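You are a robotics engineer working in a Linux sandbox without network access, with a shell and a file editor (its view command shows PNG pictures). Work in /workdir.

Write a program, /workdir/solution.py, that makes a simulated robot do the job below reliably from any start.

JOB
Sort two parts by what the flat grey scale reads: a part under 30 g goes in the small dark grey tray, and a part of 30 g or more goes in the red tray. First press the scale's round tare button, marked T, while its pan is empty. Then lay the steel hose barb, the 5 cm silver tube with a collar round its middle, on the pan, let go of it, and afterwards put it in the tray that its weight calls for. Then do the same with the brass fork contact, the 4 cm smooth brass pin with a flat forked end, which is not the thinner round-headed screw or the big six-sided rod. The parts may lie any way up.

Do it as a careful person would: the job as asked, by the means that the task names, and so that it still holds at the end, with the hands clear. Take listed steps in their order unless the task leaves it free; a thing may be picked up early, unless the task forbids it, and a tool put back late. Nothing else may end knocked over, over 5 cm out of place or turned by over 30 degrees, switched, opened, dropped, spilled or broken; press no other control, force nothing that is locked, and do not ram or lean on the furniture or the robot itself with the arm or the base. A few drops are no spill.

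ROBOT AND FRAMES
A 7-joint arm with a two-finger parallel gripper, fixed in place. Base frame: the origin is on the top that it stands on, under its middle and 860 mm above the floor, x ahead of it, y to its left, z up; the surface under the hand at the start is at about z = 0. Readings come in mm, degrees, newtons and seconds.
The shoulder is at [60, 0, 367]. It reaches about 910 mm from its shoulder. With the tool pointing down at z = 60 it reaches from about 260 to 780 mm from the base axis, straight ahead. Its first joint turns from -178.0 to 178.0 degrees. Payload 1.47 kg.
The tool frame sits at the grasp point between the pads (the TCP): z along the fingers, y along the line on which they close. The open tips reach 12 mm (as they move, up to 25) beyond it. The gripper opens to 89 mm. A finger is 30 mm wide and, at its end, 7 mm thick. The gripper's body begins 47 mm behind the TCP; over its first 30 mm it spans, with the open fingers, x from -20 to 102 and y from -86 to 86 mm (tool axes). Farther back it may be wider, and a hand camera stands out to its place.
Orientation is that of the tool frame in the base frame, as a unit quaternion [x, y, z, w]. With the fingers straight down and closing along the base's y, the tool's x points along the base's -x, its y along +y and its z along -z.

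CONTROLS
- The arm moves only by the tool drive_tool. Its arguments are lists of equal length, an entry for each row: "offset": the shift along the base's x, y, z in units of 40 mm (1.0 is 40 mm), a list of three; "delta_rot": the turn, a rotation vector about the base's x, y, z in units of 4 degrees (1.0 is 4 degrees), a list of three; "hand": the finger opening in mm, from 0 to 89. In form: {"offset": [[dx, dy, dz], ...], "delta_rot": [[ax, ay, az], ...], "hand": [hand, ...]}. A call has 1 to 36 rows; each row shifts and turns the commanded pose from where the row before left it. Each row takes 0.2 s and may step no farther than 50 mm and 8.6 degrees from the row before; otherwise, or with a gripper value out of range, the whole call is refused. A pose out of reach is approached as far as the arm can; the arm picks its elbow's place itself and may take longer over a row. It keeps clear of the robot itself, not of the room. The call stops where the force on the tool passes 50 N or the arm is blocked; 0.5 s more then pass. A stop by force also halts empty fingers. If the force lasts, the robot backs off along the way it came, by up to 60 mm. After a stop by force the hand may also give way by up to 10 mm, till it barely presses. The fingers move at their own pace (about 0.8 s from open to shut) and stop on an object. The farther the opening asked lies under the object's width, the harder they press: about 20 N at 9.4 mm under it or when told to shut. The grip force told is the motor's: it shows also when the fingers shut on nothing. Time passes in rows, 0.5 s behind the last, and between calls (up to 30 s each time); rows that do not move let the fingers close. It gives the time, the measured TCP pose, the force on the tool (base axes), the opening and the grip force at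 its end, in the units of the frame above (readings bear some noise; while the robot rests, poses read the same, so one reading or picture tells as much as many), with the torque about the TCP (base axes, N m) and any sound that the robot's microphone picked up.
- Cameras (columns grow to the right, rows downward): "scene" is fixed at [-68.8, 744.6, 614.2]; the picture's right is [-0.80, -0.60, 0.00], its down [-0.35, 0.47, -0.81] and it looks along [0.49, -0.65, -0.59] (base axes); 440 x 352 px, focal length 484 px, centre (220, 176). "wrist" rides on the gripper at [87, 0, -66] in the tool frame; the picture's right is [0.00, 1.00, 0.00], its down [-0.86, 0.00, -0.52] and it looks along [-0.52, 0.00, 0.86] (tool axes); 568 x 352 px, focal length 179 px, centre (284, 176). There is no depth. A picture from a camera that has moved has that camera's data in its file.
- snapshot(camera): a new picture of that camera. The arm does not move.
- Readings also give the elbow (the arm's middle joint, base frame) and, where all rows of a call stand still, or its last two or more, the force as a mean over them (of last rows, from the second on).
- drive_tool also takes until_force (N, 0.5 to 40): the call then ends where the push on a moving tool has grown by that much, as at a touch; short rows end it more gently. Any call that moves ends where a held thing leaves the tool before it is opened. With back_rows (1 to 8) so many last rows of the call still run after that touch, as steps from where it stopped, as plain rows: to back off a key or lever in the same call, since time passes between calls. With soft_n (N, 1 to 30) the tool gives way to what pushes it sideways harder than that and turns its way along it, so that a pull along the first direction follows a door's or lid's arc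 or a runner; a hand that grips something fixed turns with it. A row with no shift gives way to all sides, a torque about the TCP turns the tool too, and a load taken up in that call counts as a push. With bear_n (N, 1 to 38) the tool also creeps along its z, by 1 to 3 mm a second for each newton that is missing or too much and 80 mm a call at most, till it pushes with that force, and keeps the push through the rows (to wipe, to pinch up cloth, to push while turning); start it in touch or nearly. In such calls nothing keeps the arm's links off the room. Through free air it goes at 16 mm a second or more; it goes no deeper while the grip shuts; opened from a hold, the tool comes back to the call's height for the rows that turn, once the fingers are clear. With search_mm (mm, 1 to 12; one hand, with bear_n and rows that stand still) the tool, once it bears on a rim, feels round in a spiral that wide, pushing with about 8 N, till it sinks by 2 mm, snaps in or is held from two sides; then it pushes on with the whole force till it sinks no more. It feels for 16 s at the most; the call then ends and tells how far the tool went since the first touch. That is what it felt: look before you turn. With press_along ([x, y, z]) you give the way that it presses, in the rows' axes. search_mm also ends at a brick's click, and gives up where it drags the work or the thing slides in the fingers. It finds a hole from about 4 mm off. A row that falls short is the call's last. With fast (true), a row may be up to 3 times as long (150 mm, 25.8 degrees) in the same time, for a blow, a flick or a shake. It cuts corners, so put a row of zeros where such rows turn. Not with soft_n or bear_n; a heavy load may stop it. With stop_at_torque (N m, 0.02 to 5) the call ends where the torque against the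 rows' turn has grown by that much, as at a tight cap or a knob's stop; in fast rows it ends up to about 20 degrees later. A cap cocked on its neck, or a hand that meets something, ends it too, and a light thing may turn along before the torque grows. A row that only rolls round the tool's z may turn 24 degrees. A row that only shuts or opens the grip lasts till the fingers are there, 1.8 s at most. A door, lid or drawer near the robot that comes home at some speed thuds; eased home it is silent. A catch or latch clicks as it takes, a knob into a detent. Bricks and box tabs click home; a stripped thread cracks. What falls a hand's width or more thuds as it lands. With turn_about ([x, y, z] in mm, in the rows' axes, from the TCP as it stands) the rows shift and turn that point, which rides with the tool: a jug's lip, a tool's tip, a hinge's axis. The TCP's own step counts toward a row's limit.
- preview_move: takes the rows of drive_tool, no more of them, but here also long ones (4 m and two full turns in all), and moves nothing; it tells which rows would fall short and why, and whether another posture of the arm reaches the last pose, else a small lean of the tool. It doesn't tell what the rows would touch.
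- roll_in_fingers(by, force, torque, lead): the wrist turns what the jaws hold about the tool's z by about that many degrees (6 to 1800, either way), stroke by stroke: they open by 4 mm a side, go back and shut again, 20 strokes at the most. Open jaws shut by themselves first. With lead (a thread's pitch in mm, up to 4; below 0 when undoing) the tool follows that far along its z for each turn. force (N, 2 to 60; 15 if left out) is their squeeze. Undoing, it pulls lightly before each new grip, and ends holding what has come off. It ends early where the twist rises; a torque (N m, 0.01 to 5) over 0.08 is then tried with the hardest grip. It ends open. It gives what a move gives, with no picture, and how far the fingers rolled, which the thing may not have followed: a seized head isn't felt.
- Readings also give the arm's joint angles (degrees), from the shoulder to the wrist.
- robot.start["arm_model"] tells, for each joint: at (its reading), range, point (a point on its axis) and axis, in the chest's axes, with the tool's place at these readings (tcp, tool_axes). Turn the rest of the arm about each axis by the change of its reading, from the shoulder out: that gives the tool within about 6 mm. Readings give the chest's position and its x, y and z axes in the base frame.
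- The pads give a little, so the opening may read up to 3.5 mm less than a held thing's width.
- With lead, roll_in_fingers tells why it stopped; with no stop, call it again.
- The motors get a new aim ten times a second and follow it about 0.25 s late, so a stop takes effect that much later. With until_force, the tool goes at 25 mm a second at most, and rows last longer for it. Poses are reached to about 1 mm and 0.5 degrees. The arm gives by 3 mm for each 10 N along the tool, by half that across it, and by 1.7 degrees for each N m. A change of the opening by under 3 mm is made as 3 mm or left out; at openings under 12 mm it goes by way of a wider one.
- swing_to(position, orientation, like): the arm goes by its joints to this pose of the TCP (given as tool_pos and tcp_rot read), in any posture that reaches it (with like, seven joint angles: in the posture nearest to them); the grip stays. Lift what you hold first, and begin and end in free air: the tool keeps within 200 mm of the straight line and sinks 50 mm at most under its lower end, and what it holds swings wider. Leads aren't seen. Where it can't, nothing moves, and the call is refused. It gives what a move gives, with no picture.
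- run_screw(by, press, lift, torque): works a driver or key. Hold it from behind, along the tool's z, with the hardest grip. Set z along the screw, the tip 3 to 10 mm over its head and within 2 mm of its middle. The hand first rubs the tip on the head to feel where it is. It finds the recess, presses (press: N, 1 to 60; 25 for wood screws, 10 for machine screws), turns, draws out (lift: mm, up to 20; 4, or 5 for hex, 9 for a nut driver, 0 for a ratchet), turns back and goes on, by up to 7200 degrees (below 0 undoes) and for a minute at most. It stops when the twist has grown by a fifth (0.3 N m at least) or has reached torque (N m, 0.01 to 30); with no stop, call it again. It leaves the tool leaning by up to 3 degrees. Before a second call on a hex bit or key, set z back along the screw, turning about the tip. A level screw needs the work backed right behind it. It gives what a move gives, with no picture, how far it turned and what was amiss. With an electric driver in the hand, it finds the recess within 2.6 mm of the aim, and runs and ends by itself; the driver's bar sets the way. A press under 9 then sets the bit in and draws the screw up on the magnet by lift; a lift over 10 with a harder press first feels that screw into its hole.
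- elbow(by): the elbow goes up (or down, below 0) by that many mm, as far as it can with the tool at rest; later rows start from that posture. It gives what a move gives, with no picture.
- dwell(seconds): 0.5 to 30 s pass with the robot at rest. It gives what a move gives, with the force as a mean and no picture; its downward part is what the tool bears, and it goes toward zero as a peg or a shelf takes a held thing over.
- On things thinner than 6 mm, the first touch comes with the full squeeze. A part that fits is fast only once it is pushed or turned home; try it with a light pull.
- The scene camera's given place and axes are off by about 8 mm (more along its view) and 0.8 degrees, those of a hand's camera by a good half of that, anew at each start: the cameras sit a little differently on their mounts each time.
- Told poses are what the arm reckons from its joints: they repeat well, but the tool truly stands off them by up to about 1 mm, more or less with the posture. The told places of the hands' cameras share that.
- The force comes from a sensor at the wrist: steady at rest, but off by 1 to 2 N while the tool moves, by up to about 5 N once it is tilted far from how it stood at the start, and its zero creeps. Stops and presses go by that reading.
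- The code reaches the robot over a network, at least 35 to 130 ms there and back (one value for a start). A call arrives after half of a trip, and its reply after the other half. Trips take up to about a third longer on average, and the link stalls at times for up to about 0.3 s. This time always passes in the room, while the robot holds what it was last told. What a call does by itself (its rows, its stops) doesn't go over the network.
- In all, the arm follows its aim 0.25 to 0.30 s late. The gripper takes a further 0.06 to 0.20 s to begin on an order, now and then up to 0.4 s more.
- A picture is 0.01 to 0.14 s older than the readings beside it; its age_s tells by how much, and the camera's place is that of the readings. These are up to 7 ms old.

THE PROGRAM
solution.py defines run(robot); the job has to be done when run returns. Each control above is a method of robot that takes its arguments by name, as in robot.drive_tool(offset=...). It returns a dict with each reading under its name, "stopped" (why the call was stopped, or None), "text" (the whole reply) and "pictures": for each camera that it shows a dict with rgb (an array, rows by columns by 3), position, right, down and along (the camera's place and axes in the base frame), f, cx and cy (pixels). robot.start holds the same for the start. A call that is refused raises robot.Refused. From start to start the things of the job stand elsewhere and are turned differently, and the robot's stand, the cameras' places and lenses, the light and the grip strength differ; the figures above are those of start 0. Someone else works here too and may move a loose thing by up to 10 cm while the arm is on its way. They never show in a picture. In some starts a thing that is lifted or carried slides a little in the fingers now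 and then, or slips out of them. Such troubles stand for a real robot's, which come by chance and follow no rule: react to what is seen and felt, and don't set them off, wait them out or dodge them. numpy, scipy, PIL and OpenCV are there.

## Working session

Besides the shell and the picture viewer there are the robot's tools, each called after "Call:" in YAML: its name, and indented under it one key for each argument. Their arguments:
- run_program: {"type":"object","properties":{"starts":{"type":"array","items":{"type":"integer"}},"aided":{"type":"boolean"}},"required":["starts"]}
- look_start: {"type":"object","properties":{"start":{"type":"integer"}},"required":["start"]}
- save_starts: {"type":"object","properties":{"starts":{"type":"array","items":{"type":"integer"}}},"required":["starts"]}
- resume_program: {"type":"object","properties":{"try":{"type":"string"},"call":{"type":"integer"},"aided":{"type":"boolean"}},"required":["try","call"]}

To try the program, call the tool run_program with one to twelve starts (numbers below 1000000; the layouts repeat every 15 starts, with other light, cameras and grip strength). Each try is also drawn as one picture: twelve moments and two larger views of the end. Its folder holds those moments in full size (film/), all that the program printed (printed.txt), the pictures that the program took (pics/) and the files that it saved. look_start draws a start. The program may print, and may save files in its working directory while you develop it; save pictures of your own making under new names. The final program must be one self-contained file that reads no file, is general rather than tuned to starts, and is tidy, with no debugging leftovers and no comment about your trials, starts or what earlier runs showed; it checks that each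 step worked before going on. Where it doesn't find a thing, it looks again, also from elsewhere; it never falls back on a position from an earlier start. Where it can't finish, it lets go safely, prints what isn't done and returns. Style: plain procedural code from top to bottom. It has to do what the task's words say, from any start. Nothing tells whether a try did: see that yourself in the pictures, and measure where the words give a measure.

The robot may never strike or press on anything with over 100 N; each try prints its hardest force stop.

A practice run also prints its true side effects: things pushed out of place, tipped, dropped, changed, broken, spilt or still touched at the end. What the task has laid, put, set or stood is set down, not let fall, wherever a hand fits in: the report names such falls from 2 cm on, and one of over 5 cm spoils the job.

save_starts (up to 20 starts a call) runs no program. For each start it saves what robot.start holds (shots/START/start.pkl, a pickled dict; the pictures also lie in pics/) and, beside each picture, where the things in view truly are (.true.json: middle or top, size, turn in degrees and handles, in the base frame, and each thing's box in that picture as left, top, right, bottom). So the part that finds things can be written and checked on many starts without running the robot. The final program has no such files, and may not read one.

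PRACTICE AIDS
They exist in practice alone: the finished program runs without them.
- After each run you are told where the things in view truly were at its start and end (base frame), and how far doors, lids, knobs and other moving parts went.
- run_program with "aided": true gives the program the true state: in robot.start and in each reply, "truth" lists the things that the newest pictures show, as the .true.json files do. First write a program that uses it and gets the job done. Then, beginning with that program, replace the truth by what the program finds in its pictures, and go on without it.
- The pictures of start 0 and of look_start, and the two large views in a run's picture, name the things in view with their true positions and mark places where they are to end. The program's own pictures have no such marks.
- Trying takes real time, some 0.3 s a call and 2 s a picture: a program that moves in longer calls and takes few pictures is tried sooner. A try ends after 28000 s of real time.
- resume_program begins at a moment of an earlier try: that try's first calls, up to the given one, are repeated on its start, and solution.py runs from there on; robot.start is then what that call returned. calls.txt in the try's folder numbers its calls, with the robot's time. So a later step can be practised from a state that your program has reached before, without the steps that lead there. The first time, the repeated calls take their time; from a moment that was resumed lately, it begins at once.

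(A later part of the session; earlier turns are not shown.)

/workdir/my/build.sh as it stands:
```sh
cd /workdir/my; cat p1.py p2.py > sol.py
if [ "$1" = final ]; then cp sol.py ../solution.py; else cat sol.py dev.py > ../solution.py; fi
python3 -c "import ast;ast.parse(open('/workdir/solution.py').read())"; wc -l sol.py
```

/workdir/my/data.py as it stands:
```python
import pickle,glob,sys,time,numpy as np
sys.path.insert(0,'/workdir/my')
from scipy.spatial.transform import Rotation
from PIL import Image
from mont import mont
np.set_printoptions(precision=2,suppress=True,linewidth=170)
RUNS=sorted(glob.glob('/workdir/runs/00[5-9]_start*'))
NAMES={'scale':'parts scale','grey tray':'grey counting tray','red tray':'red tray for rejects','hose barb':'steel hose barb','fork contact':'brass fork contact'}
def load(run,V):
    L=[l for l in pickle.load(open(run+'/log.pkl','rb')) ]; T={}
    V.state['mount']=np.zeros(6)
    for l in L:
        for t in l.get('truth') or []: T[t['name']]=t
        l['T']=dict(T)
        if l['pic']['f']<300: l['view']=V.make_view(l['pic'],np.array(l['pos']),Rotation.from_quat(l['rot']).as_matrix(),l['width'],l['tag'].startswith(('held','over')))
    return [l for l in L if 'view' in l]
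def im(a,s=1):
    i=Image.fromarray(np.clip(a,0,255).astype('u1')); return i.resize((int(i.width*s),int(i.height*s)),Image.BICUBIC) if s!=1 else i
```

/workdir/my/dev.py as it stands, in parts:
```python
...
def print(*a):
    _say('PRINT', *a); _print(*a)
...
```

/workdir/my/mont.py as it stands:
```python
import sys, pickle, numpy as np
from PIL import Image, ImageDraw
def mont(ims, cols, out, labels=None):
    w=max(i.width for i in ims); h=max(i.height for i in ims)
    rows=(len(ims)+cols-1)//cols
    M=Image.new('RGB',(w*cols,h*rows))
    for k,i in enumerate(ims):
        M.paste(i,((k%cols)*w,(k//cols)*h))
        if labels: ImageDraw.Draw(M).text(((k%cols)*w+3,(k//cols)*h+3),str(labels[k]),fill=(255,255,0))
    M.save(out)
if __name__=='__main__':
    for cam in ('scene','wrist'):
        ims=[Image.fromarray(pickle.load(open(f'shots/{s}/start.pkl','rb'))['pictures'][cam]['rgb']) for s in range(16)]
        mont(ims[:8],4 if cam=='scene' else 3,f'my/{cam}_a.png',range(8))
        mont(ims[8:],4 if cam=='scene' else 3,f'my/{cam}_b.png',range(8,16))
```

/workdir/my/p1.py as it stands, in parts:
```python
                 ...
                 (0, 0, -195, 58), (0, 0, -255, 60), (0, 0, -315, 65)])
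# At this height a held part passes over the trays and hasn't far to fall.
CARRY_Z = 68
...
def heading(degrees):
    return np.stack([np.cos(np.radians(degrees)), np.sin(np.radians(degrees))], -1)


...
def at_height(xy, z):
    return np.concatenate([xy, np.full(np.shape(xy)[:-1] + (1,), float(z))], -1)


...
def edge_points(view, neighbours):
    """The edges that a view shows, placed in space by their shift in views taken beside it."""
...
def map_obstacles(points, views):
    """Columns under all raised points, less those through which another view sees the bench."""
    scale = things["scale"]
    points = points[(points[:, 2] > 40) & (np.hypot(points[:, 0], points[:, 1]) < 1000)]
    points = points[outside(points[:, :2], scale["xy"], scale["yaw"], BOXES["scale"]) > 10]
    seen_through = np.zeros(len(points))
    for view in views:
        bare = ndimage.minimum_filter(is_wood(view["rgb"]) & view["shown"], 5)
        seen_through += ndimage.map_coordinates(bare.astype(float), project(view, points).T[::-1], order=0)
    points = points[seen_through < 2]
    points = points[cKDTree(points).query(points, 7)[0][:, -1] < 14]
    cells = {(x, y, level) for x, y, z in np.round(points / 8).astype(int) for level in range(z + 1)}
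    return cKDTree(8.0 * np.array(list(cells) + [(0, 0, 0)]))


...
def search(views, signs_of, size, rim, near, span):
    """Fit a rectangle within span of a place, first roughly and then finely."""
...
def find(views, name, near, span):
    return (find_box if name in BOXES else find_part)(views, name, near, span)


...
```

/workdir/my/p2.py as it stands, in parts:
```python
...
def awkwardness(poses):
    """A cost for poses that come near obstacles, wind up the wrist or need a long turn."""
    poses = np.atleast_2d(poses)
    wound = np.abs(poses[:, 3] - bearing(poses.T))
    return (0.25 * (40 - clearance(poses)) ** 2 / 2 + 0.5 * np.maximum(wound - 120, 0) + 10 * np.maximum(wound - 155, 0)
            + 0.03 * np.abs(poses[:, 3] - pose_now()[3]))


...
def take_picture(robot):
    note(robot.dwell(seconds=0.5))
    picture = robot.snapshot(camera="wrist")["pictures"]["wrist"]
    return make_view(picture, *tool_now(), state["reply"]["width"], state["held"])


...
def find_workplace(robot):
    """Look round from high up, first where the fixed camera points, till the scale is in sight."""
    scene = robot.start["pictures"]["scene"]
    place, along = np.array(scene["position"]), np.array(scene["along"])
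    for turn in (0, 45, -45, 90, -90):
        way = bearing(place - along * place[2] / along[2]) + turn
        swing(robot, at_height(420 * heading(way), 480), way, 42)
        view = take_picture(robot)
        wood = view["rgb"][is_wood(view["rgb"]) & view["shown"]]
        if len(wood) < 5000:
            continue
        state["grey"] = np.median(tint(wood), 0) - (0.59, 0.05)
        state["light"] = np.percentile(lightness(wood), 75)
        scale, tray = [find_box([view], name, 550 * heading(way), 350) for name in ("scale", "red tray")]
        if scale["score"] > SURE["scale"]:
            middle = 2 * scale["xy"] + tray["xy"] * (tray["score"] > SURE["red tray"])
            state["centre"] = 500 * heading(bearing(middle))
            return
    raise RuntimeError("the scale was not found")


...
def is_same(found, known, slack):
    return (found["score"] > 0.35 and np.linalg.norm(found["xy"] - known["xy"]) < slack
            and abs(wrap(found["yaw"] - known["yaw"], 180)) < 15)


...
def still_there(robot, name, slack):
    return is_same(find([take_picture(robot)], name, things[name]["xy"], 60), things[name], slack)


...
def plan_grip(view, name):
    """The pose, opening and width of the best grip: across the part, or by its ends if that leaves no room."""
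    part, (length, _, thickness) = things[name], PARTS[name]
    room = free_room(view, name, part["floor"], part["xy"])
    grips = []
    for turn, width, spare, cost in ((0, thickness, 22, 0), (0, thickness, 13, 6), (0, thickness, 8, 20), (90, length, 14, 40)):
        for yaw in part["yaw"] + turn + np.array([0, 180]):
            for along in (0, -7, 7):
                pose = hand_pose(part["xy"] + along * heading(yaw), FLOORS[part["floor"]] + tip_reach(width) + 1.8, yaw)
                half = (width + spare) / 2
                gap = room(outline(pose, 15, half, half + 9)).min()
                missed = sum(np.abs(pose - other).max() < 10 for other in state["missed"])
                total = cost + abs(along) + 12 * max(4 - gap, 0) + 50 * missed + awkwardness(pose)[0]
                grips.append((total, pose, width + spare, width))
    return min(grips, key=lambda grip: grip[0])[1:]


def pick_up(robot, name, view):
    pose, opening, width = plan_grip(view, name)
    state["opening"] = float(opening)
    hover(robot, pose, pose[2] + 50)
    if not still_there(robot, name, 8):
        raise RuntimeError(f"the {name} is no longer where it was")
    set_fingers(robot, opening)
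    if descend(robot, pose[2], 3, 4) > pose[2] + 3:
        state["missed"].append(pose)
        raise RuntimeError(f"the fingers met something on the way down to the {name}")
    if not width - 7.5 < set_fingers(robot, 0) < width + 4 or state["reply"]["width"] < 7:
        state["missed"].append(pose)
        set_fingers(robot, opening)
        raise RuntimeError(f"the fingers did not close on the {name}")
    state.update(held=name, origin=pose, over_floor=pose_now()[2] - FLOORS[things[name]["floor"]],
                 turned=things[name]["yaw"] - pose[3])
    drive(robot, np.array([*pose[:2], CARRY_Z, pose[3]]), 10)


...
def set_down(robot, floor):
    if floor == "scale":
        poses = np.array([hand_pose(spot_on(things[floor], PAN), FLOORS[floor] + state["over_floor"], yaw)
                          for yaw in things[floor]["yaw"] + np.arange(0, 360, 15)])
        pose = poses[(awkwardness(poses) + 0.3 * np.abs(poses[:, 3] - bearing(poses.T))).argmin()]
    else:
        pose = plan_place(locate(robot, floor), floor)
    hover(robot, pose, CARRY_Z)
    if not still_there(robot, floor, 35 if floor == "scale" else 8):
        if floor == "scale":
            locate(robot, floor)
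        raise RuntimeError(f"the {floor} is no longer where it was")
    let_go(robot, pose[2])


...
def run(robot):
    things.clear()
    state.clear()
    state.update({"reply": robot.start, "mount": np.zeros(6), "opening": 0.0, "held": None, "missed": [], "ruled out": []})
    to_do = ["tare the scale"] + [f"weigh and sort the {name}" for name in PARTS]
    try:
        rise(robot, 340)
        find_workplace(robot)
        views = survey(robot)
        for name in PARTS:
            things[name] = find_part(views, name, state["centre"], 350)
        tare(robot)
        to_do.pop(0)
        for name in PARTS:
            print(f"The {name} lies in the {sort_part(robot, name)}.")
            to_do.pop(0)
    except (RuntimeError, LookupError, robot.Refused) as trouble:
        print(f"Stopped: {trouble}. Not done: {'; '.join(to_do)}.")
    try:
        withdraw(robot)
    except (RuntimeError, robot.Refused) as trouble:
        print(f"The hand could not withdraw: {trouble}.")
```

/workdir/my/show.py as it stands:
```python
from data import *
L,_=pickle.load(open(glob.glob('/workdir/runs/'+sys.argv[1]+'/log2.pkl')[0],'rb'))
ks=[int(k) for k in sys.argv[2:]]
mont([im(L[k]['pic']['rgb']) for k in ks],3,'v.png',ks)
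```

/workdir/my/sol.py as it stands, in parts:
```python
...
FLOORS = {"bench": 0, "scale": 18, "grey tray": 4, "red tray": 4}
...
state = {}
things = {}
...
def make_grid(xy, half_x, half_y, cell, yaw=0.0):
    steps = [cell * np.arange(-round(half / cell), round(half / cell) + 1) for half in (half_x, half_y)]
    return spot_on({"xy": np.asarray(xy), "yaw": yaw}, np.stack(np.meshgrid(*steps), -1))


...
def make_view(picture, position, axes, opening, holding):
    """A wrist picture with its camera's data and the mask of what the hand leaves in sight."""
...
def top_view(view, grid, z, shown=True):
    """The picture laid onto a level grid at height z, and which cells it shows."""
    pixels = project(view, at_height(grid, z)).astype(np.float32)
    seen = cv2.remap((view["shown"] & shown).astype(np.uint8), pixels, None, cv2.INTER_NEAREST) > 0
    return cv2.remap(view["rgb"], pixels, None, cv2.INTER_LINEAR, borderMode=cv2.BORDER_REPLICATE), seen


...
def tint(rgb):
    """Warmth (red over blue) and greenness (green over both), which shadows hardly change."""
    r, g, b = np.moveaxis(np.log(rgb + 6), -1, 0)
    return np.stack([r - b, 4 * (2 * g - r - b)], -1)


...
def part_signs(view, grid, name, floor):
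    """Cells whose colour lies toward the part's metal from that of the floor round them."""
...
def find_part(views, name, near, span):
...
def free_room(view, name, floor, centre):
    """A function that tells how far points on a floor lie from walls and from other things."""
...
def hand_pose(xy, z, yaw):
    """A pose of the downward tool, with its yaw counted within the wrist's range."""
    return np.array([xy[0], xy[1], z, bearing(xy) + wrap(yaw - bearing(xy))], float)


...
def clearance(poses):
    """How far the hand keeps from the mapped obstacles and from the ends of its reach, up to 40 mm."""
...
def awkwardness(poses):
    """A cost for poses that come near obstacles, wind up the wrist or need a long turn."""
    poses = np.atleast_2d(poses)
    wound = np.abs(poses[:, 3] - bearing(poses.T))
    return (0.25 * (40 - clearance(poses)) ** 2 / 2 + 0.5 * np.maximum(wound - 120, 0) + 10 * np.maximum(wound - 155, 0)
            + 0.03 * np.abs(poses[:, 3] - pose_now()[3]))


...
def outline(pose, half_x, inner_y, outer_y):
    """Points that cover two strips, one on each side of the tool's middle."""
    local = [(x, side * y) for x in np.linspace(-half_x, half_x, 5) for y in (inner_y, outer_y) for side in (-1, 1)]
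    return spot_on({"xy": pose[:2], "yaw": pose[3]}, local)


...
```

View /workdir/my/v.png

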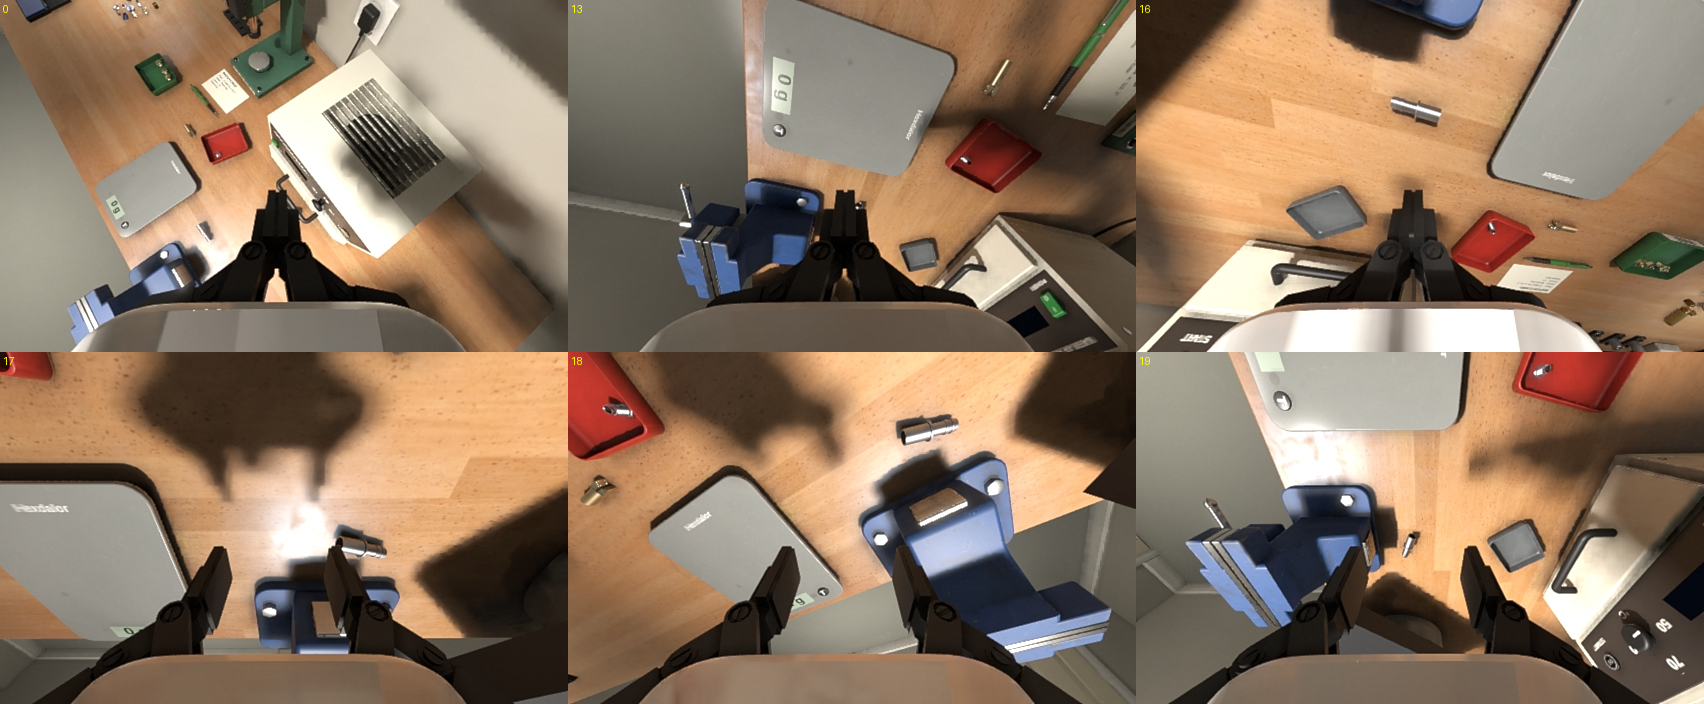

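```bash
cd /workdir/my; cat >> data.py <<'E'
def load2(run,V):
    L,O=pickle.load(open(glob.glob('/workdir/runs/'+run+'/log2.pkl')[0],'rb'))
    for l in L:
        V.state.update(l['st']); l['view']=V.make_view(l['pic'],l['pos'],l['axes'],l['width'],l['held'])
    if O is not None: V.state['obstacles']=V.cKDTree(O)
    V.state.update({'ruled out':[],'missed':[]})
    return L
def at(L,k,V):
    l=L[k]; V.state.update(l['st']); V.things.clear(); V.things.update(l['things']); V.state['held']=l['held']
    V.state['reply']={'tool_pos':l['pos'],'tcp_rot':Rotation.from_matrix(l['axes']).as_quat(),'width':l['width']}
    return l['view']
def obsmap(V,S,tree,cell=1.6):
    import cv2,warnings; warnings.simplefilter('ignore')
    g=V.make_grid((450,250),450,450,cell); sh=[V.top_view(v,g,0) for v in S]
    base=np.nanmedian(np.array([np.where(s[...,None],r,np.nan) for r,s in sh]),0); I=np.ascontiguousarray(np.nan_to_num(base).astype('u1'))
    for x,y,z in tree.data[np.argsort(tree.data[:,2])]:
        c=cv2.applyColorMap(np.uint8([[min(255,z*0.8)]]),cv2.COLORMAP_JET)[0,0][::-1].tolist()
        cv2.circle(I,(int(x/cell),int((y+200)/cell)),2,c,-1)
    return im(I)
E
cat > t15.py <<'E'
from data import *
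import sol as V
L=load2('010_start0',V); v=at(L,16,V)
V.things['hose barb']=V.find_part([v],'hose barb',V.things['hose barb']['xy'],100); p=V.things['hose barb']
room=V.free_room(v,'hose barb','bench',p['xy'])
for yaw in(45,135,225,-45):
    pose=V.hand_pose(p['xy'],26,yaw); print(yaw,V.clearance(pose),V.awkwardness(pose),room(V.outline(pose,15,20,29)).min())
mont([obsmap(V,[l['view'] for l in L[1:13:3]],V.state['obstacles']),im(L[21]['pic']['rgb']),im(np.clip(128+6*room(V.make_grid(p['xy'],90,90,0.5).reshape(-1,2)).reshape(361,361),0,255))],3,'v.png')
E
python3 t15.py
```

```text
45 [9.28] [121.1] 42.43485365878132
135 [-8.27] [291.71] 57.299323861236246
225 [9.28] [332.34] 42.43485365878132
-45 [24.71] [35.09] 57.299323861236246
```

View /workdir/my/v.png

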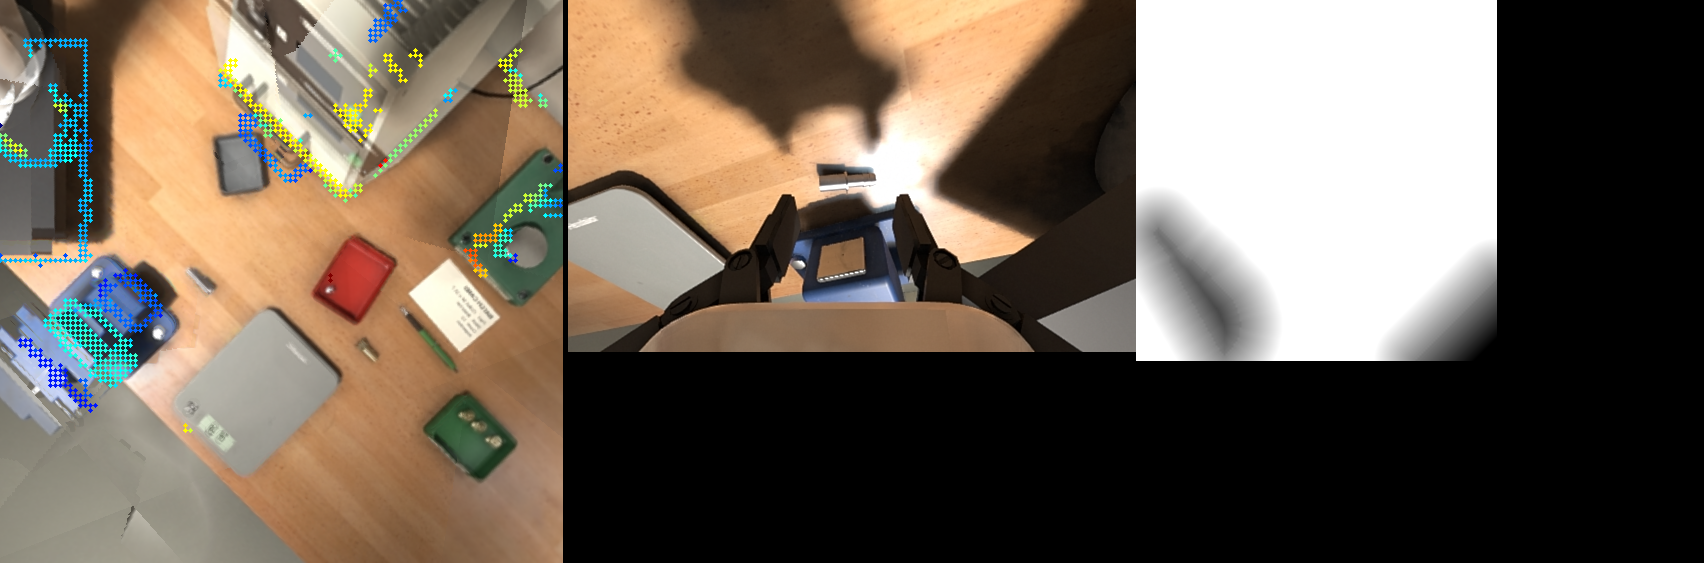

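```bash
cd /workdir/my; python3 - <<'E'
s=open('p1.py').read()
a=s.index('HAND = '); b=s.index('# At this height')
s=s[:a]+'''HAND = np.array([(x, side * y, z, radius) for side in (-1, 1) for x, y, z, radius in (
    (0, 13, 8, 18), (0, 24, -20, 22), (0, 38, -48, 22), (0, 44, -74, 28), (0, 14, -76, 30), (40, 16, -76, 28),
    (76, 18, -75, 28), (0, 26, -115, 42), (0, 8, -165, 48), (0, 8, -220, 50), (0, 8, -275, 55), (0, 8, -330, 60))])
'''+s[b:]
s=s.replace("query(points, 7)[0][:, -1] < 14","query(points, 30)[0][:, -1] < 25")
open('p1.py','w').write(s)
s=open('p2.py').read()
s=s.replace("at_height(420 * heading(way), 480), way, 42)","at_height(500 * heading(way), 480), way, 33)")
s=s.replace("(0.25 * (40 - clearance(poses)) ** 2 / 2 +","(0.12 * np.maximum(35 - clearance(poses), 0) ** 2 +")
s=s.replace("(90, length, 14, 40)","(90, length, 14, 110)").replace("12 * max(4 - gap, 0)","25 * max(3 - gap, 0)").replace("50 * missed","70 * missed")
s=s.replace('''    if not still_there(robot, name, 8):
        raise RuntimeError(f"the {name} is no longer where it was")
''','''    if not still_there(robot, name, 8):
        raise RuntimeError(f"the {name} doesn't show where it was")
''').replace("the {floor} is no longer where it was","the {floor} doesn't show where it was")
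s=s.replace('''    return is_same(find([take_picture(robot)], name, things[name]["xy"], 60), things[name], slack)
''','''    """Check from right above a thing that it hasn't moved.

    Glare can hide it from there, so a doubt is dropped once a fresh look has found it in the same place.
    """
    known, doubted = things[name], state["doubted"].pop(name, None)
    if doubted and is_same(known, doubted, slack):
        return True
    if is_same(find([take_picture(robot)], name, known["xy"], 60), known, slack):
        return True
    state["doubted"][name] = known
    return False
''').replace('''"missed": [], "ruled out": []})''','''"missed": [], "ruled out": [],
                  "doubted": {}})''')
open('p2.py','w').write(s)
E
sh build.sh; cat > t14.py <<'E'
from data import *
import sol as V,cv2
ims=[]
def go(S):
    P=np.concatenate([V.edge_points(S[i],S[i+1:i+3]) for i in range(0,12,3)])
    tree=V.map_obstacles(P,S[::3]); ims.append(obsmap(V,S[::3],tree,2))
for run in RUNS[-3:]:
    L=load(run,V)
    a,b=pickle.load(open(run+'/st.pkl','rb')); V.state.update(a); V.things.update(b)
    go([l['view'] for l in L if l['tag'] in('survey','side')])
L=load2('010_start0',V); at(L,13,V); go([l['view'] for l in L[1:13]])
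mont(ims,4,'v.png')
E
python3 t14.py
```

```text
819 sol.py
```

View /workdir/my/v.png

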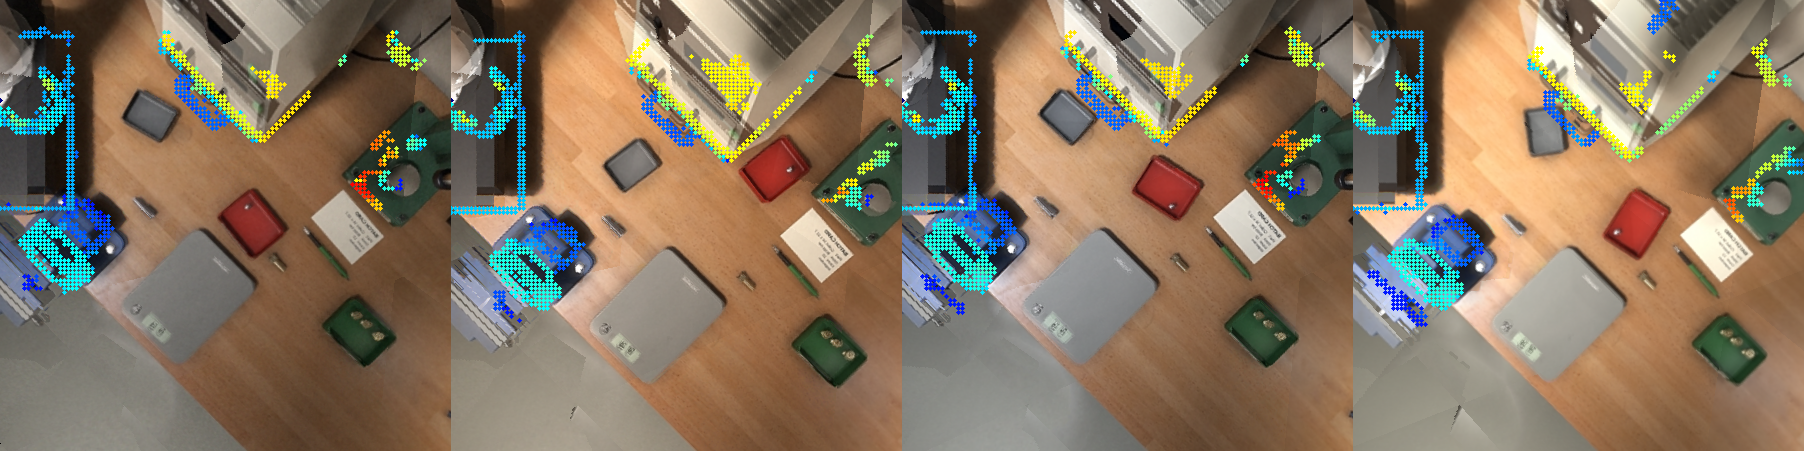

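Call:
run_program:
  starts: [0]

```text
start 0: the program ran to its end; ended at 354 s after 259 calls; force stops 0; side effects: none; picture: runs/011_start0/film.png
truly, at the start (base frame, mm): parts scale tare button middle [310.0, 446.0, 19.0], slid to -0.0 (shut 0.0, open 2.0); steel hose barb middle [322.0, 251.0, 9.0], turned -135.0 degrees; parts scale pan top [423.0, 412.0, 18.0], turned -135.0 degrees; count tray top [384.0, 67.0, 4.0], turned -98.0 degrees; brass fork contact middle [587.0, 361.0, 6.0], turned -135.0 degrees; reject tray top [561.0, 249.0, 4.0], turned 123.0 degrees; vice jaw middle [148.0, 347.0, 70.0], slid to 0.0 (shut 0.0, open 80.0); vice screw bar middle [95.0, 400.0, 46.0], turned to 0.0 degrees (shut 0.0, open 200.0); parts scale middle [410.0, 424.0, 9.0], turned -135.0 degrees; heat dial of the dryer middle [427.0, 1.0, 155.0], turned to -90.0 degrees (shut -90.0, open 90.0); threaded nickel sleeve middle [528.0, 263.0, 12.0], turned 143.0 degrees; grey counting tray middle [384.0, 67.0, 9.0], turned -98.0 degrees; start key of the dryer middle [386.0, -54.0, 152.0], slid to -0.0 (shut 0.0, open 2.0); red tray for rejects middle [561.0, 249.0, 11.0], turned 123.0 degrees; drawer of the parts dryer middle [479.0, -6.0, 59.0], slid to 0.0 (shut 0.0, open 160.0)
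truly, at the end (base frame, mm): parts scale tare button middle [310.0, 446.0, 19.0], slid to -0.0 (shut 0.0, open 2.0); steel hose barb middle [385.0, 71.0, 13.0], turned -38.0 degrees; parts scale pan top [423.0, 412.0, 18.0], turned -135.0 degrees; count tray top [384.0, 67.0, 4.0], turned -98.0 degrees; brass fork contact middle [568.0, 240.0, 10.0], turned -57.0 degrees; reject tray top [561.0, 249.0, 4.0], turned 123.0 degrees; parts scale middle [410.0, 424.0, 9.0], turned -135.0 degrees; power switch of the dryer middle [532.0, 97.0, 150.0], turned to 9.0 degrees (shut 9.0, open -9.0); threaded nickel sleeve middle [528.0, 263.0, 12.0], turned 143.0 degrees; vice jaw middle [148.0, 347.0, 70.0], slid to 0.0 (shut 0.0, open 80.0); red tray for rejects middle [561.0, 249.0, 11.0], turned 123.0 degrees; heat dial of the dryer middle [427.0, 1.0, 155.0], turned to -90.0 degrees (shut -90.0, open 90.0); grey counting tray middle [384.0, 67.0, 9.0], turned -98.0 degrees; vice screw bar middle [95.0, 400.0, 46.0], turned to 0.0 degrees (shut 0.0, open 200.0); start key of the dryer middle [386.0, -54.0, 152.0], slid to -0.0 (shut 0.0, open 2.0); drawer of the parts dryer middle [479.0, -6.0, 59.0], slid to 0.0 (shut 0.0, open 160.0)
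truly, parts that move: parts scale tare button slides from 0 (shut) to 2 (open) mm: -0 at the start, -0 to 1.4 on the way, -0 at the end; vice jaw slides from 0 (shut) to 80 (open) mm: 0 at the start, 0 to 0 on the way, 0 at the end; vice screw bar turns from 0 (shut) to 200 (open) degrees: 0 at the start, 0 to 0 on the way, 0 at the end; heat dial of the dryer turns from -90 (shut) to 90 (open) degrees: -90 at the start, -90 to -90 on the way, -90 at the end; start key of the dryer slides from 0 (shut) to 2 (open) mm: -0 at the start, -0 to -0 on the way, -0 at the end; drawer of the parts dryer slides from 0 (shut) to 160 (open) mm: 0 at the start, 0 to 0 on the way, 0 at the end; lever of the compression tester turns from 0 (shut) to 110 (open) degrees: -0 at the start, -0 to -0 on the way, -0 at the end; zero key of the tester slides from 0 (shut) to 2 (open) mm: -0 at the start, -0 to -0 on the way, -0 at the end
The hose barb weighs 24 g.
The hose barb lies in the grey tray.
The fork contact weighs 36 g.
The fork contact lies in the red tray.
time 354.5 pictures 61
```

```bash
cd /workdir; cat > my/tr.py <<'E'
import sys,re,glob
lines=open(glob.glob('/workdir/runs/'+sys.argv[1]+'/trace.txt')[0]).read().splitlines()
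out=[];last=None
for i,l in enumerate(lines):
    t,rest=l[:6],l[7:]
    if rest.startswith('drive'):
        m=re.search(r'clear (-?\d+)',rest); g=re.search(r"force': (\d+)",rest)
        last='>'+','.join(str(round(float(x))) for x in re.findall(r'-?\d+\.?\d*',rest.split(']')[0]))+(' c'+m.group(1) if int(m.group(1))<30 else '')+(' g'+g.group(1) if g else '')
    elif rest.startswith('  at'):
        z=re.search(r', (-?[\d.]+)\] yaw',rest).group(1); w=re.search(r' w ([\d.]+)',rest).group(1); F=re.search(r'F \[.*?, .*?, (.*?)\]',rest).group(1); J=re.search(r'J \[(.*?)\]',rest).group(1).split(', ')
        if last:
            out.append(last+(' =z%s F%s'%(z,F) if ' g' in last and ('STOP' in rest or float(z)<50) else '')+(' J3=%s'%J[2] if abs(int(J[2]))>35 else '')+(' STOP' if 'STOP' in rest else '')+(' '+rest.split('[')[-1][:-1] if 'heard' in rest else '')+';'); last=None
        elif float(z)<50 or 'STOP' in rest or 'heard' in rest: out.append('(z%s w%s F%s%s)'%(z,w,F,rest[rest.find('] ',rest.find('J [')):] if 'STOP' in rest or 'heard' in rest else ''))
    elif rest.startswith('picture'): out.append('#'+rest.split()[1])
    else: out.append(re.sub(r"\s+"," ",re.sub(r"[\[\]']|array|\(\d+\.\ds\)","",re.sub(r'(\.\d)\d+(?=[ ,\]])',lambda m:m.group(0) if 'FIND' in rest else m.group(1),rest)))+'\n')
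print(' '.join(out))
E
python3 my/tr.py 011_start0
```

```text
#0 FIND_BOX scale 0.76 414.6 426.3 315 
 FIND_BOX red tray 0.84 567.9 253. 123 
 #1 #2 #3 #4 #5 #6 #7 #8 #9 #10 #11 #12 FIND_BOX scale 0.79 408.8 423.6 315 
 FIND_BOX grey tray 0.68 385.4 66.9 80 
 FIND_BOX red tray 0.86 560.4 246.9 123 
 FIND_PART hose barb 0.69 321.1 251.3 45 bench 
 FIND_PART fork contact 0.70 586.1 360.3 48 bench 
 >391,393,303,60; >391,393,190,60; #13 FIND_BOX scale 0.78 408.8 425.3 315 
 FIND_PART hose barb 0.01 469.5 366.5 45 scale 
 FIND_PART fork contact -0.02 358.5 474.5 134 scale 
 >309,447,190,60; >309,447,68,60; >309,447,52,60 g4; >309,447,39,60 g4 =z43.5 F2.2 STOP 'heard: click'; >308,447,110,60; >397,437,110,135; #14 READ_DISPLAY 0 
 >354,481,110,135; #15 READ_DISPLAY 0 
 >353,481,130,135; >362,227,130,150; #16 FIND_PART hose barb 0.80 322.1 250.3 45 bench 
 PLAN_GRIP hose barb ((327.0, 255.2, 26.6 , 45. ), 40, 18) 
 >327,255,131,45; >327,255,77,45; #17 FIND_PART hose barb 0.72 318.1 248.3 45 bench 
 >327,255,27,45 c24 g4 =z27.2 F0.2; (z27.1 w18.0 F0.2) >327,255,68,45 c23; >422,412,68,45; #18 FIND_BOX scale 0.75 410.4 425.3 314 
 >422,412,53,45 g4; >422,412,41,45 g2 =z45.2 F0.5 STOP; (z46.7 w18.0 F0.0) (z46.8 w29.9 F0.0) >422,412,88,45; >421,412,130,45; >398,371,130,60; #19 FIND_PART hose barb 0.74 416.8 409.3 45 scale 
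 >397,437,130,135; >397,437,110,135; #20 READ_DISPLAY 24 
 >354,481,110,135; #21 READ_DISPLAY 24 
 PRINT The hose barb weighs 24 g.
 PLAN_GRIP hose barb ((416.7, 409.2, 44.6 , 45. ), 40, 18) 
 >417,409,111,45; >417,409,95,45; #22 FIND_PART hose barb 0.79 416.8 409.3 45 scale 
 >417,409,45,45 g4 =z44.2 F0.1; (z44.2 w18.0 F0.1) >417,409,68,45; >355,119,68,-60 c21; #23 FIND_BOX grey tray 0.79 383.8 66.9 82 
 PLAN_PLACE grey tray 384.3 70.8 30.2 142. 
 >320,145,68,41 c21; >384,71,68,142 c19; #24 FIND_BOX grey tray 0.60 383.8 66.9 82 
 >384,71,38,142 c14 g4 =z38.0 F0.0; >384,71,26,142 c12 g2 =z30.1 F0.7 STOP; (z30.8 w18.0 F-0.2) (z31.9 w29.9 F0.0) >384,71,88,142 c12; >384,71,130,142 c23 J3=46; >360,112,130,41 J3=53; >360,112,130,-60 J3=73; #25 FIND_PART hose barb 0.47 389.3 -2.1 77 bench 
 >360,113,190,-60 J3=57; >398,95,190,60 J3=36; #26 FIND_PART hose barb 0.66 416.3 8.9 50 bench 
 >396,43,189,-60 c29 J3=51; >396,43,170,-60 c21 J3=54; #27 FIND_PART hose barb 0.42 400.8 85.9 44 grey tray 
 >397,44,230,-60 c21 J3=46; >416,55,230,90; #28 FIND_PART hose barb 0.63 435.3 32.9 41 bench 
 >425,71,230,-75 J3=49; >425,71,170,-75 c19 J3=55; #29 FIND_PART hose barb 0.61 441.3 92.9 43 bench 
 >368,102,170,-105 c17 J3=59; >452,131,170,-105 c27 J3=65; #30 FIND_PART hose barb 0.70 435.3 57.9 45 bench 
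 #31 #32 #33 #34 #35 #36 #37 #38 #39 #40 #41 #42 FIND_BOX scale 0.81 408.8 423.6 315 
 FIND_BOX grey tray 0.66 383.8 63.6 81 
 FIND_BOX red tray 0.87 560.4 246.9 123 
 FIND_PART hose barb 0.44 172.1 215.3 -2 bench 
 >214,191,304,150; >214,191,130,150; #43 FIND_PART hose barb 0.31 126.1 188.3 94 bench 
 >214,192,190,150; >192,195,190,-45 c29; #44 FIND_PART hose barb 0.38 278.1 320.3 93 bench 
 >192,194,270,-45 c28; >176,229,270,75 c28; #45 FIND_PART hose barb 0.39 108.1 80.3 90 bench 
 FIND_PART hose barb 0.35 372.8 76.6 144 grey tray 
 >360,123,270,-75; >360,123,130,-75; #46 FIND_PART hose barb 0.44 374.8 79.6 145 grey tray 
 >360,123,190,-75; >393,96,190,45; #47 FIND_PART hose barb 0.65 388.8 -12.4 45 bench 
 >392,97,220,45; >368,9,220,-45; #48 FIND_PART hose barb 0.63 440.8 92.6 45 bench 
 >402,82,220,15; >402,82,170,15 c27; #49 FIND_PART hose barb 0.66 373.8 77.6 146 grey tray 
 >361,124,171,-30 c27; >361,124,171,-75; >361,124,130,-75; #50 FIND_PART hose barb 0.52 379.8 74.6 139 grey tray 
 PRINT The hose barb lies in the grey tray.
 >538,360,130,0; #51 FIND_PART fork contact 0.71 586.1 359.3 48 bench 
 PLAN_GRIP fork contact ((586.0, 359.2, 26.5 , 48. ), 34, 12) 
 >586,359,130,48; >586,359,76,48; #52 FIND_PART fork contact 0.69 587.1 360.3 44 bench 
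 >586,359,26,48 g4 =z25.9 F0.2; (z25.7 w13.3 F0.2) >586,359,68,48; >422,411,68,45; #53 FIND_BOX scale 0.78 412.1 425.3 314 
 >422,411,52,45 g4; >422,411,40,45 g2 =z43.9 F0.1 STOP; (z45.4 w13.3 F-0.2) (z45.5 w25.5 F0.1) >422,411,88,45; >421,410,130,45; >398,370,130,60; #54 FIND_PART fork contact 0.54 424.8 409.6 44 scale 
 >397,435,129,135 J3=47; >397,435,110,135 J3=45; #55 READ_DISPLAY 36 
 >354,479,110,135 J3=45; #56 READ_DISPLAY 36 
 PRINT The fork contact weighs 36 g.
 PLAN_GRIP fork contact ((424.7, 409.5, 44.5 , 44. ), 34, 12) 
 >425,410,110,44; >425,410,94,44; #57 FIND_PART fork contact 0.56 424.8 411.6 44 scale 
 >425,410,44,44 g4 =z44.8 F0.2; (z44.6 w13.3 F0.2) >425,410,68,44; >502,262,68,-15; #58 FIND_BOX red tray 0.88 562.1 248.6 123 
 PLAN_PLACE red tray 568.6 238.5 30.6 123. 
 >569,238,68,123 J3=38; #59 FIND_BOX red tray 0.86 560.4 248.6 123 
 >569,238,39,123 g4 =z38.1 F-0.1 J3=36; >569,238,27,123 g2 =z32.2 F0.1 J3=36 STOP; (z34.2 w13.3 F-0.4) (z34.1 w25.5 F-0.1) >569,238,88,123 J3=40; >569,238,130,123 J3=43; >521,238,130,0; #60 FIND_PART fork contact 0.66 567.1 239.6 127 red tray 
 PRINT The fork contact lies in the red tray.
 >522,238,260,0; >392,310,260,38 J3=36;
```

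```bash
cd /workdir/my; cat > t16.py <<'E'
from data import *
import sol as V
L=load2('011_start0',V); ims=[];lab=[]
for k,n,fl,c in [(k,'hose barb','grey tray',(381,73)) for k in(25,26,27,28,29,46,47,49,50)]+[(k,'fork contact','scale',(424,410)) for k in(54,57)]:
    v=at(L,k,V); gr=V.make_grid(c,70,70,1); rgb,seen=V.top_view(v,gr,V.FLOORS[fl]+8); s,w=V.part_signs(v,gr,n,fl)
    t=V.tint(V.cv2.GaussianBlur(rgb,(0,0),1))-V.state['grey']
    ims.append(im(np.concatenate([rgb,np.where(w[...,None]>0.5,255*s[...,None],[0,0,90]),np.repeat(128+150*t[...,1:],3,-1)],0))); lab.append(k)
mont(ims,11,'v1.png',lab); 
E
python3 t16.py; python3 show.py 011_start0 24 25 26 28 29 30
```

```text
(no output)
```

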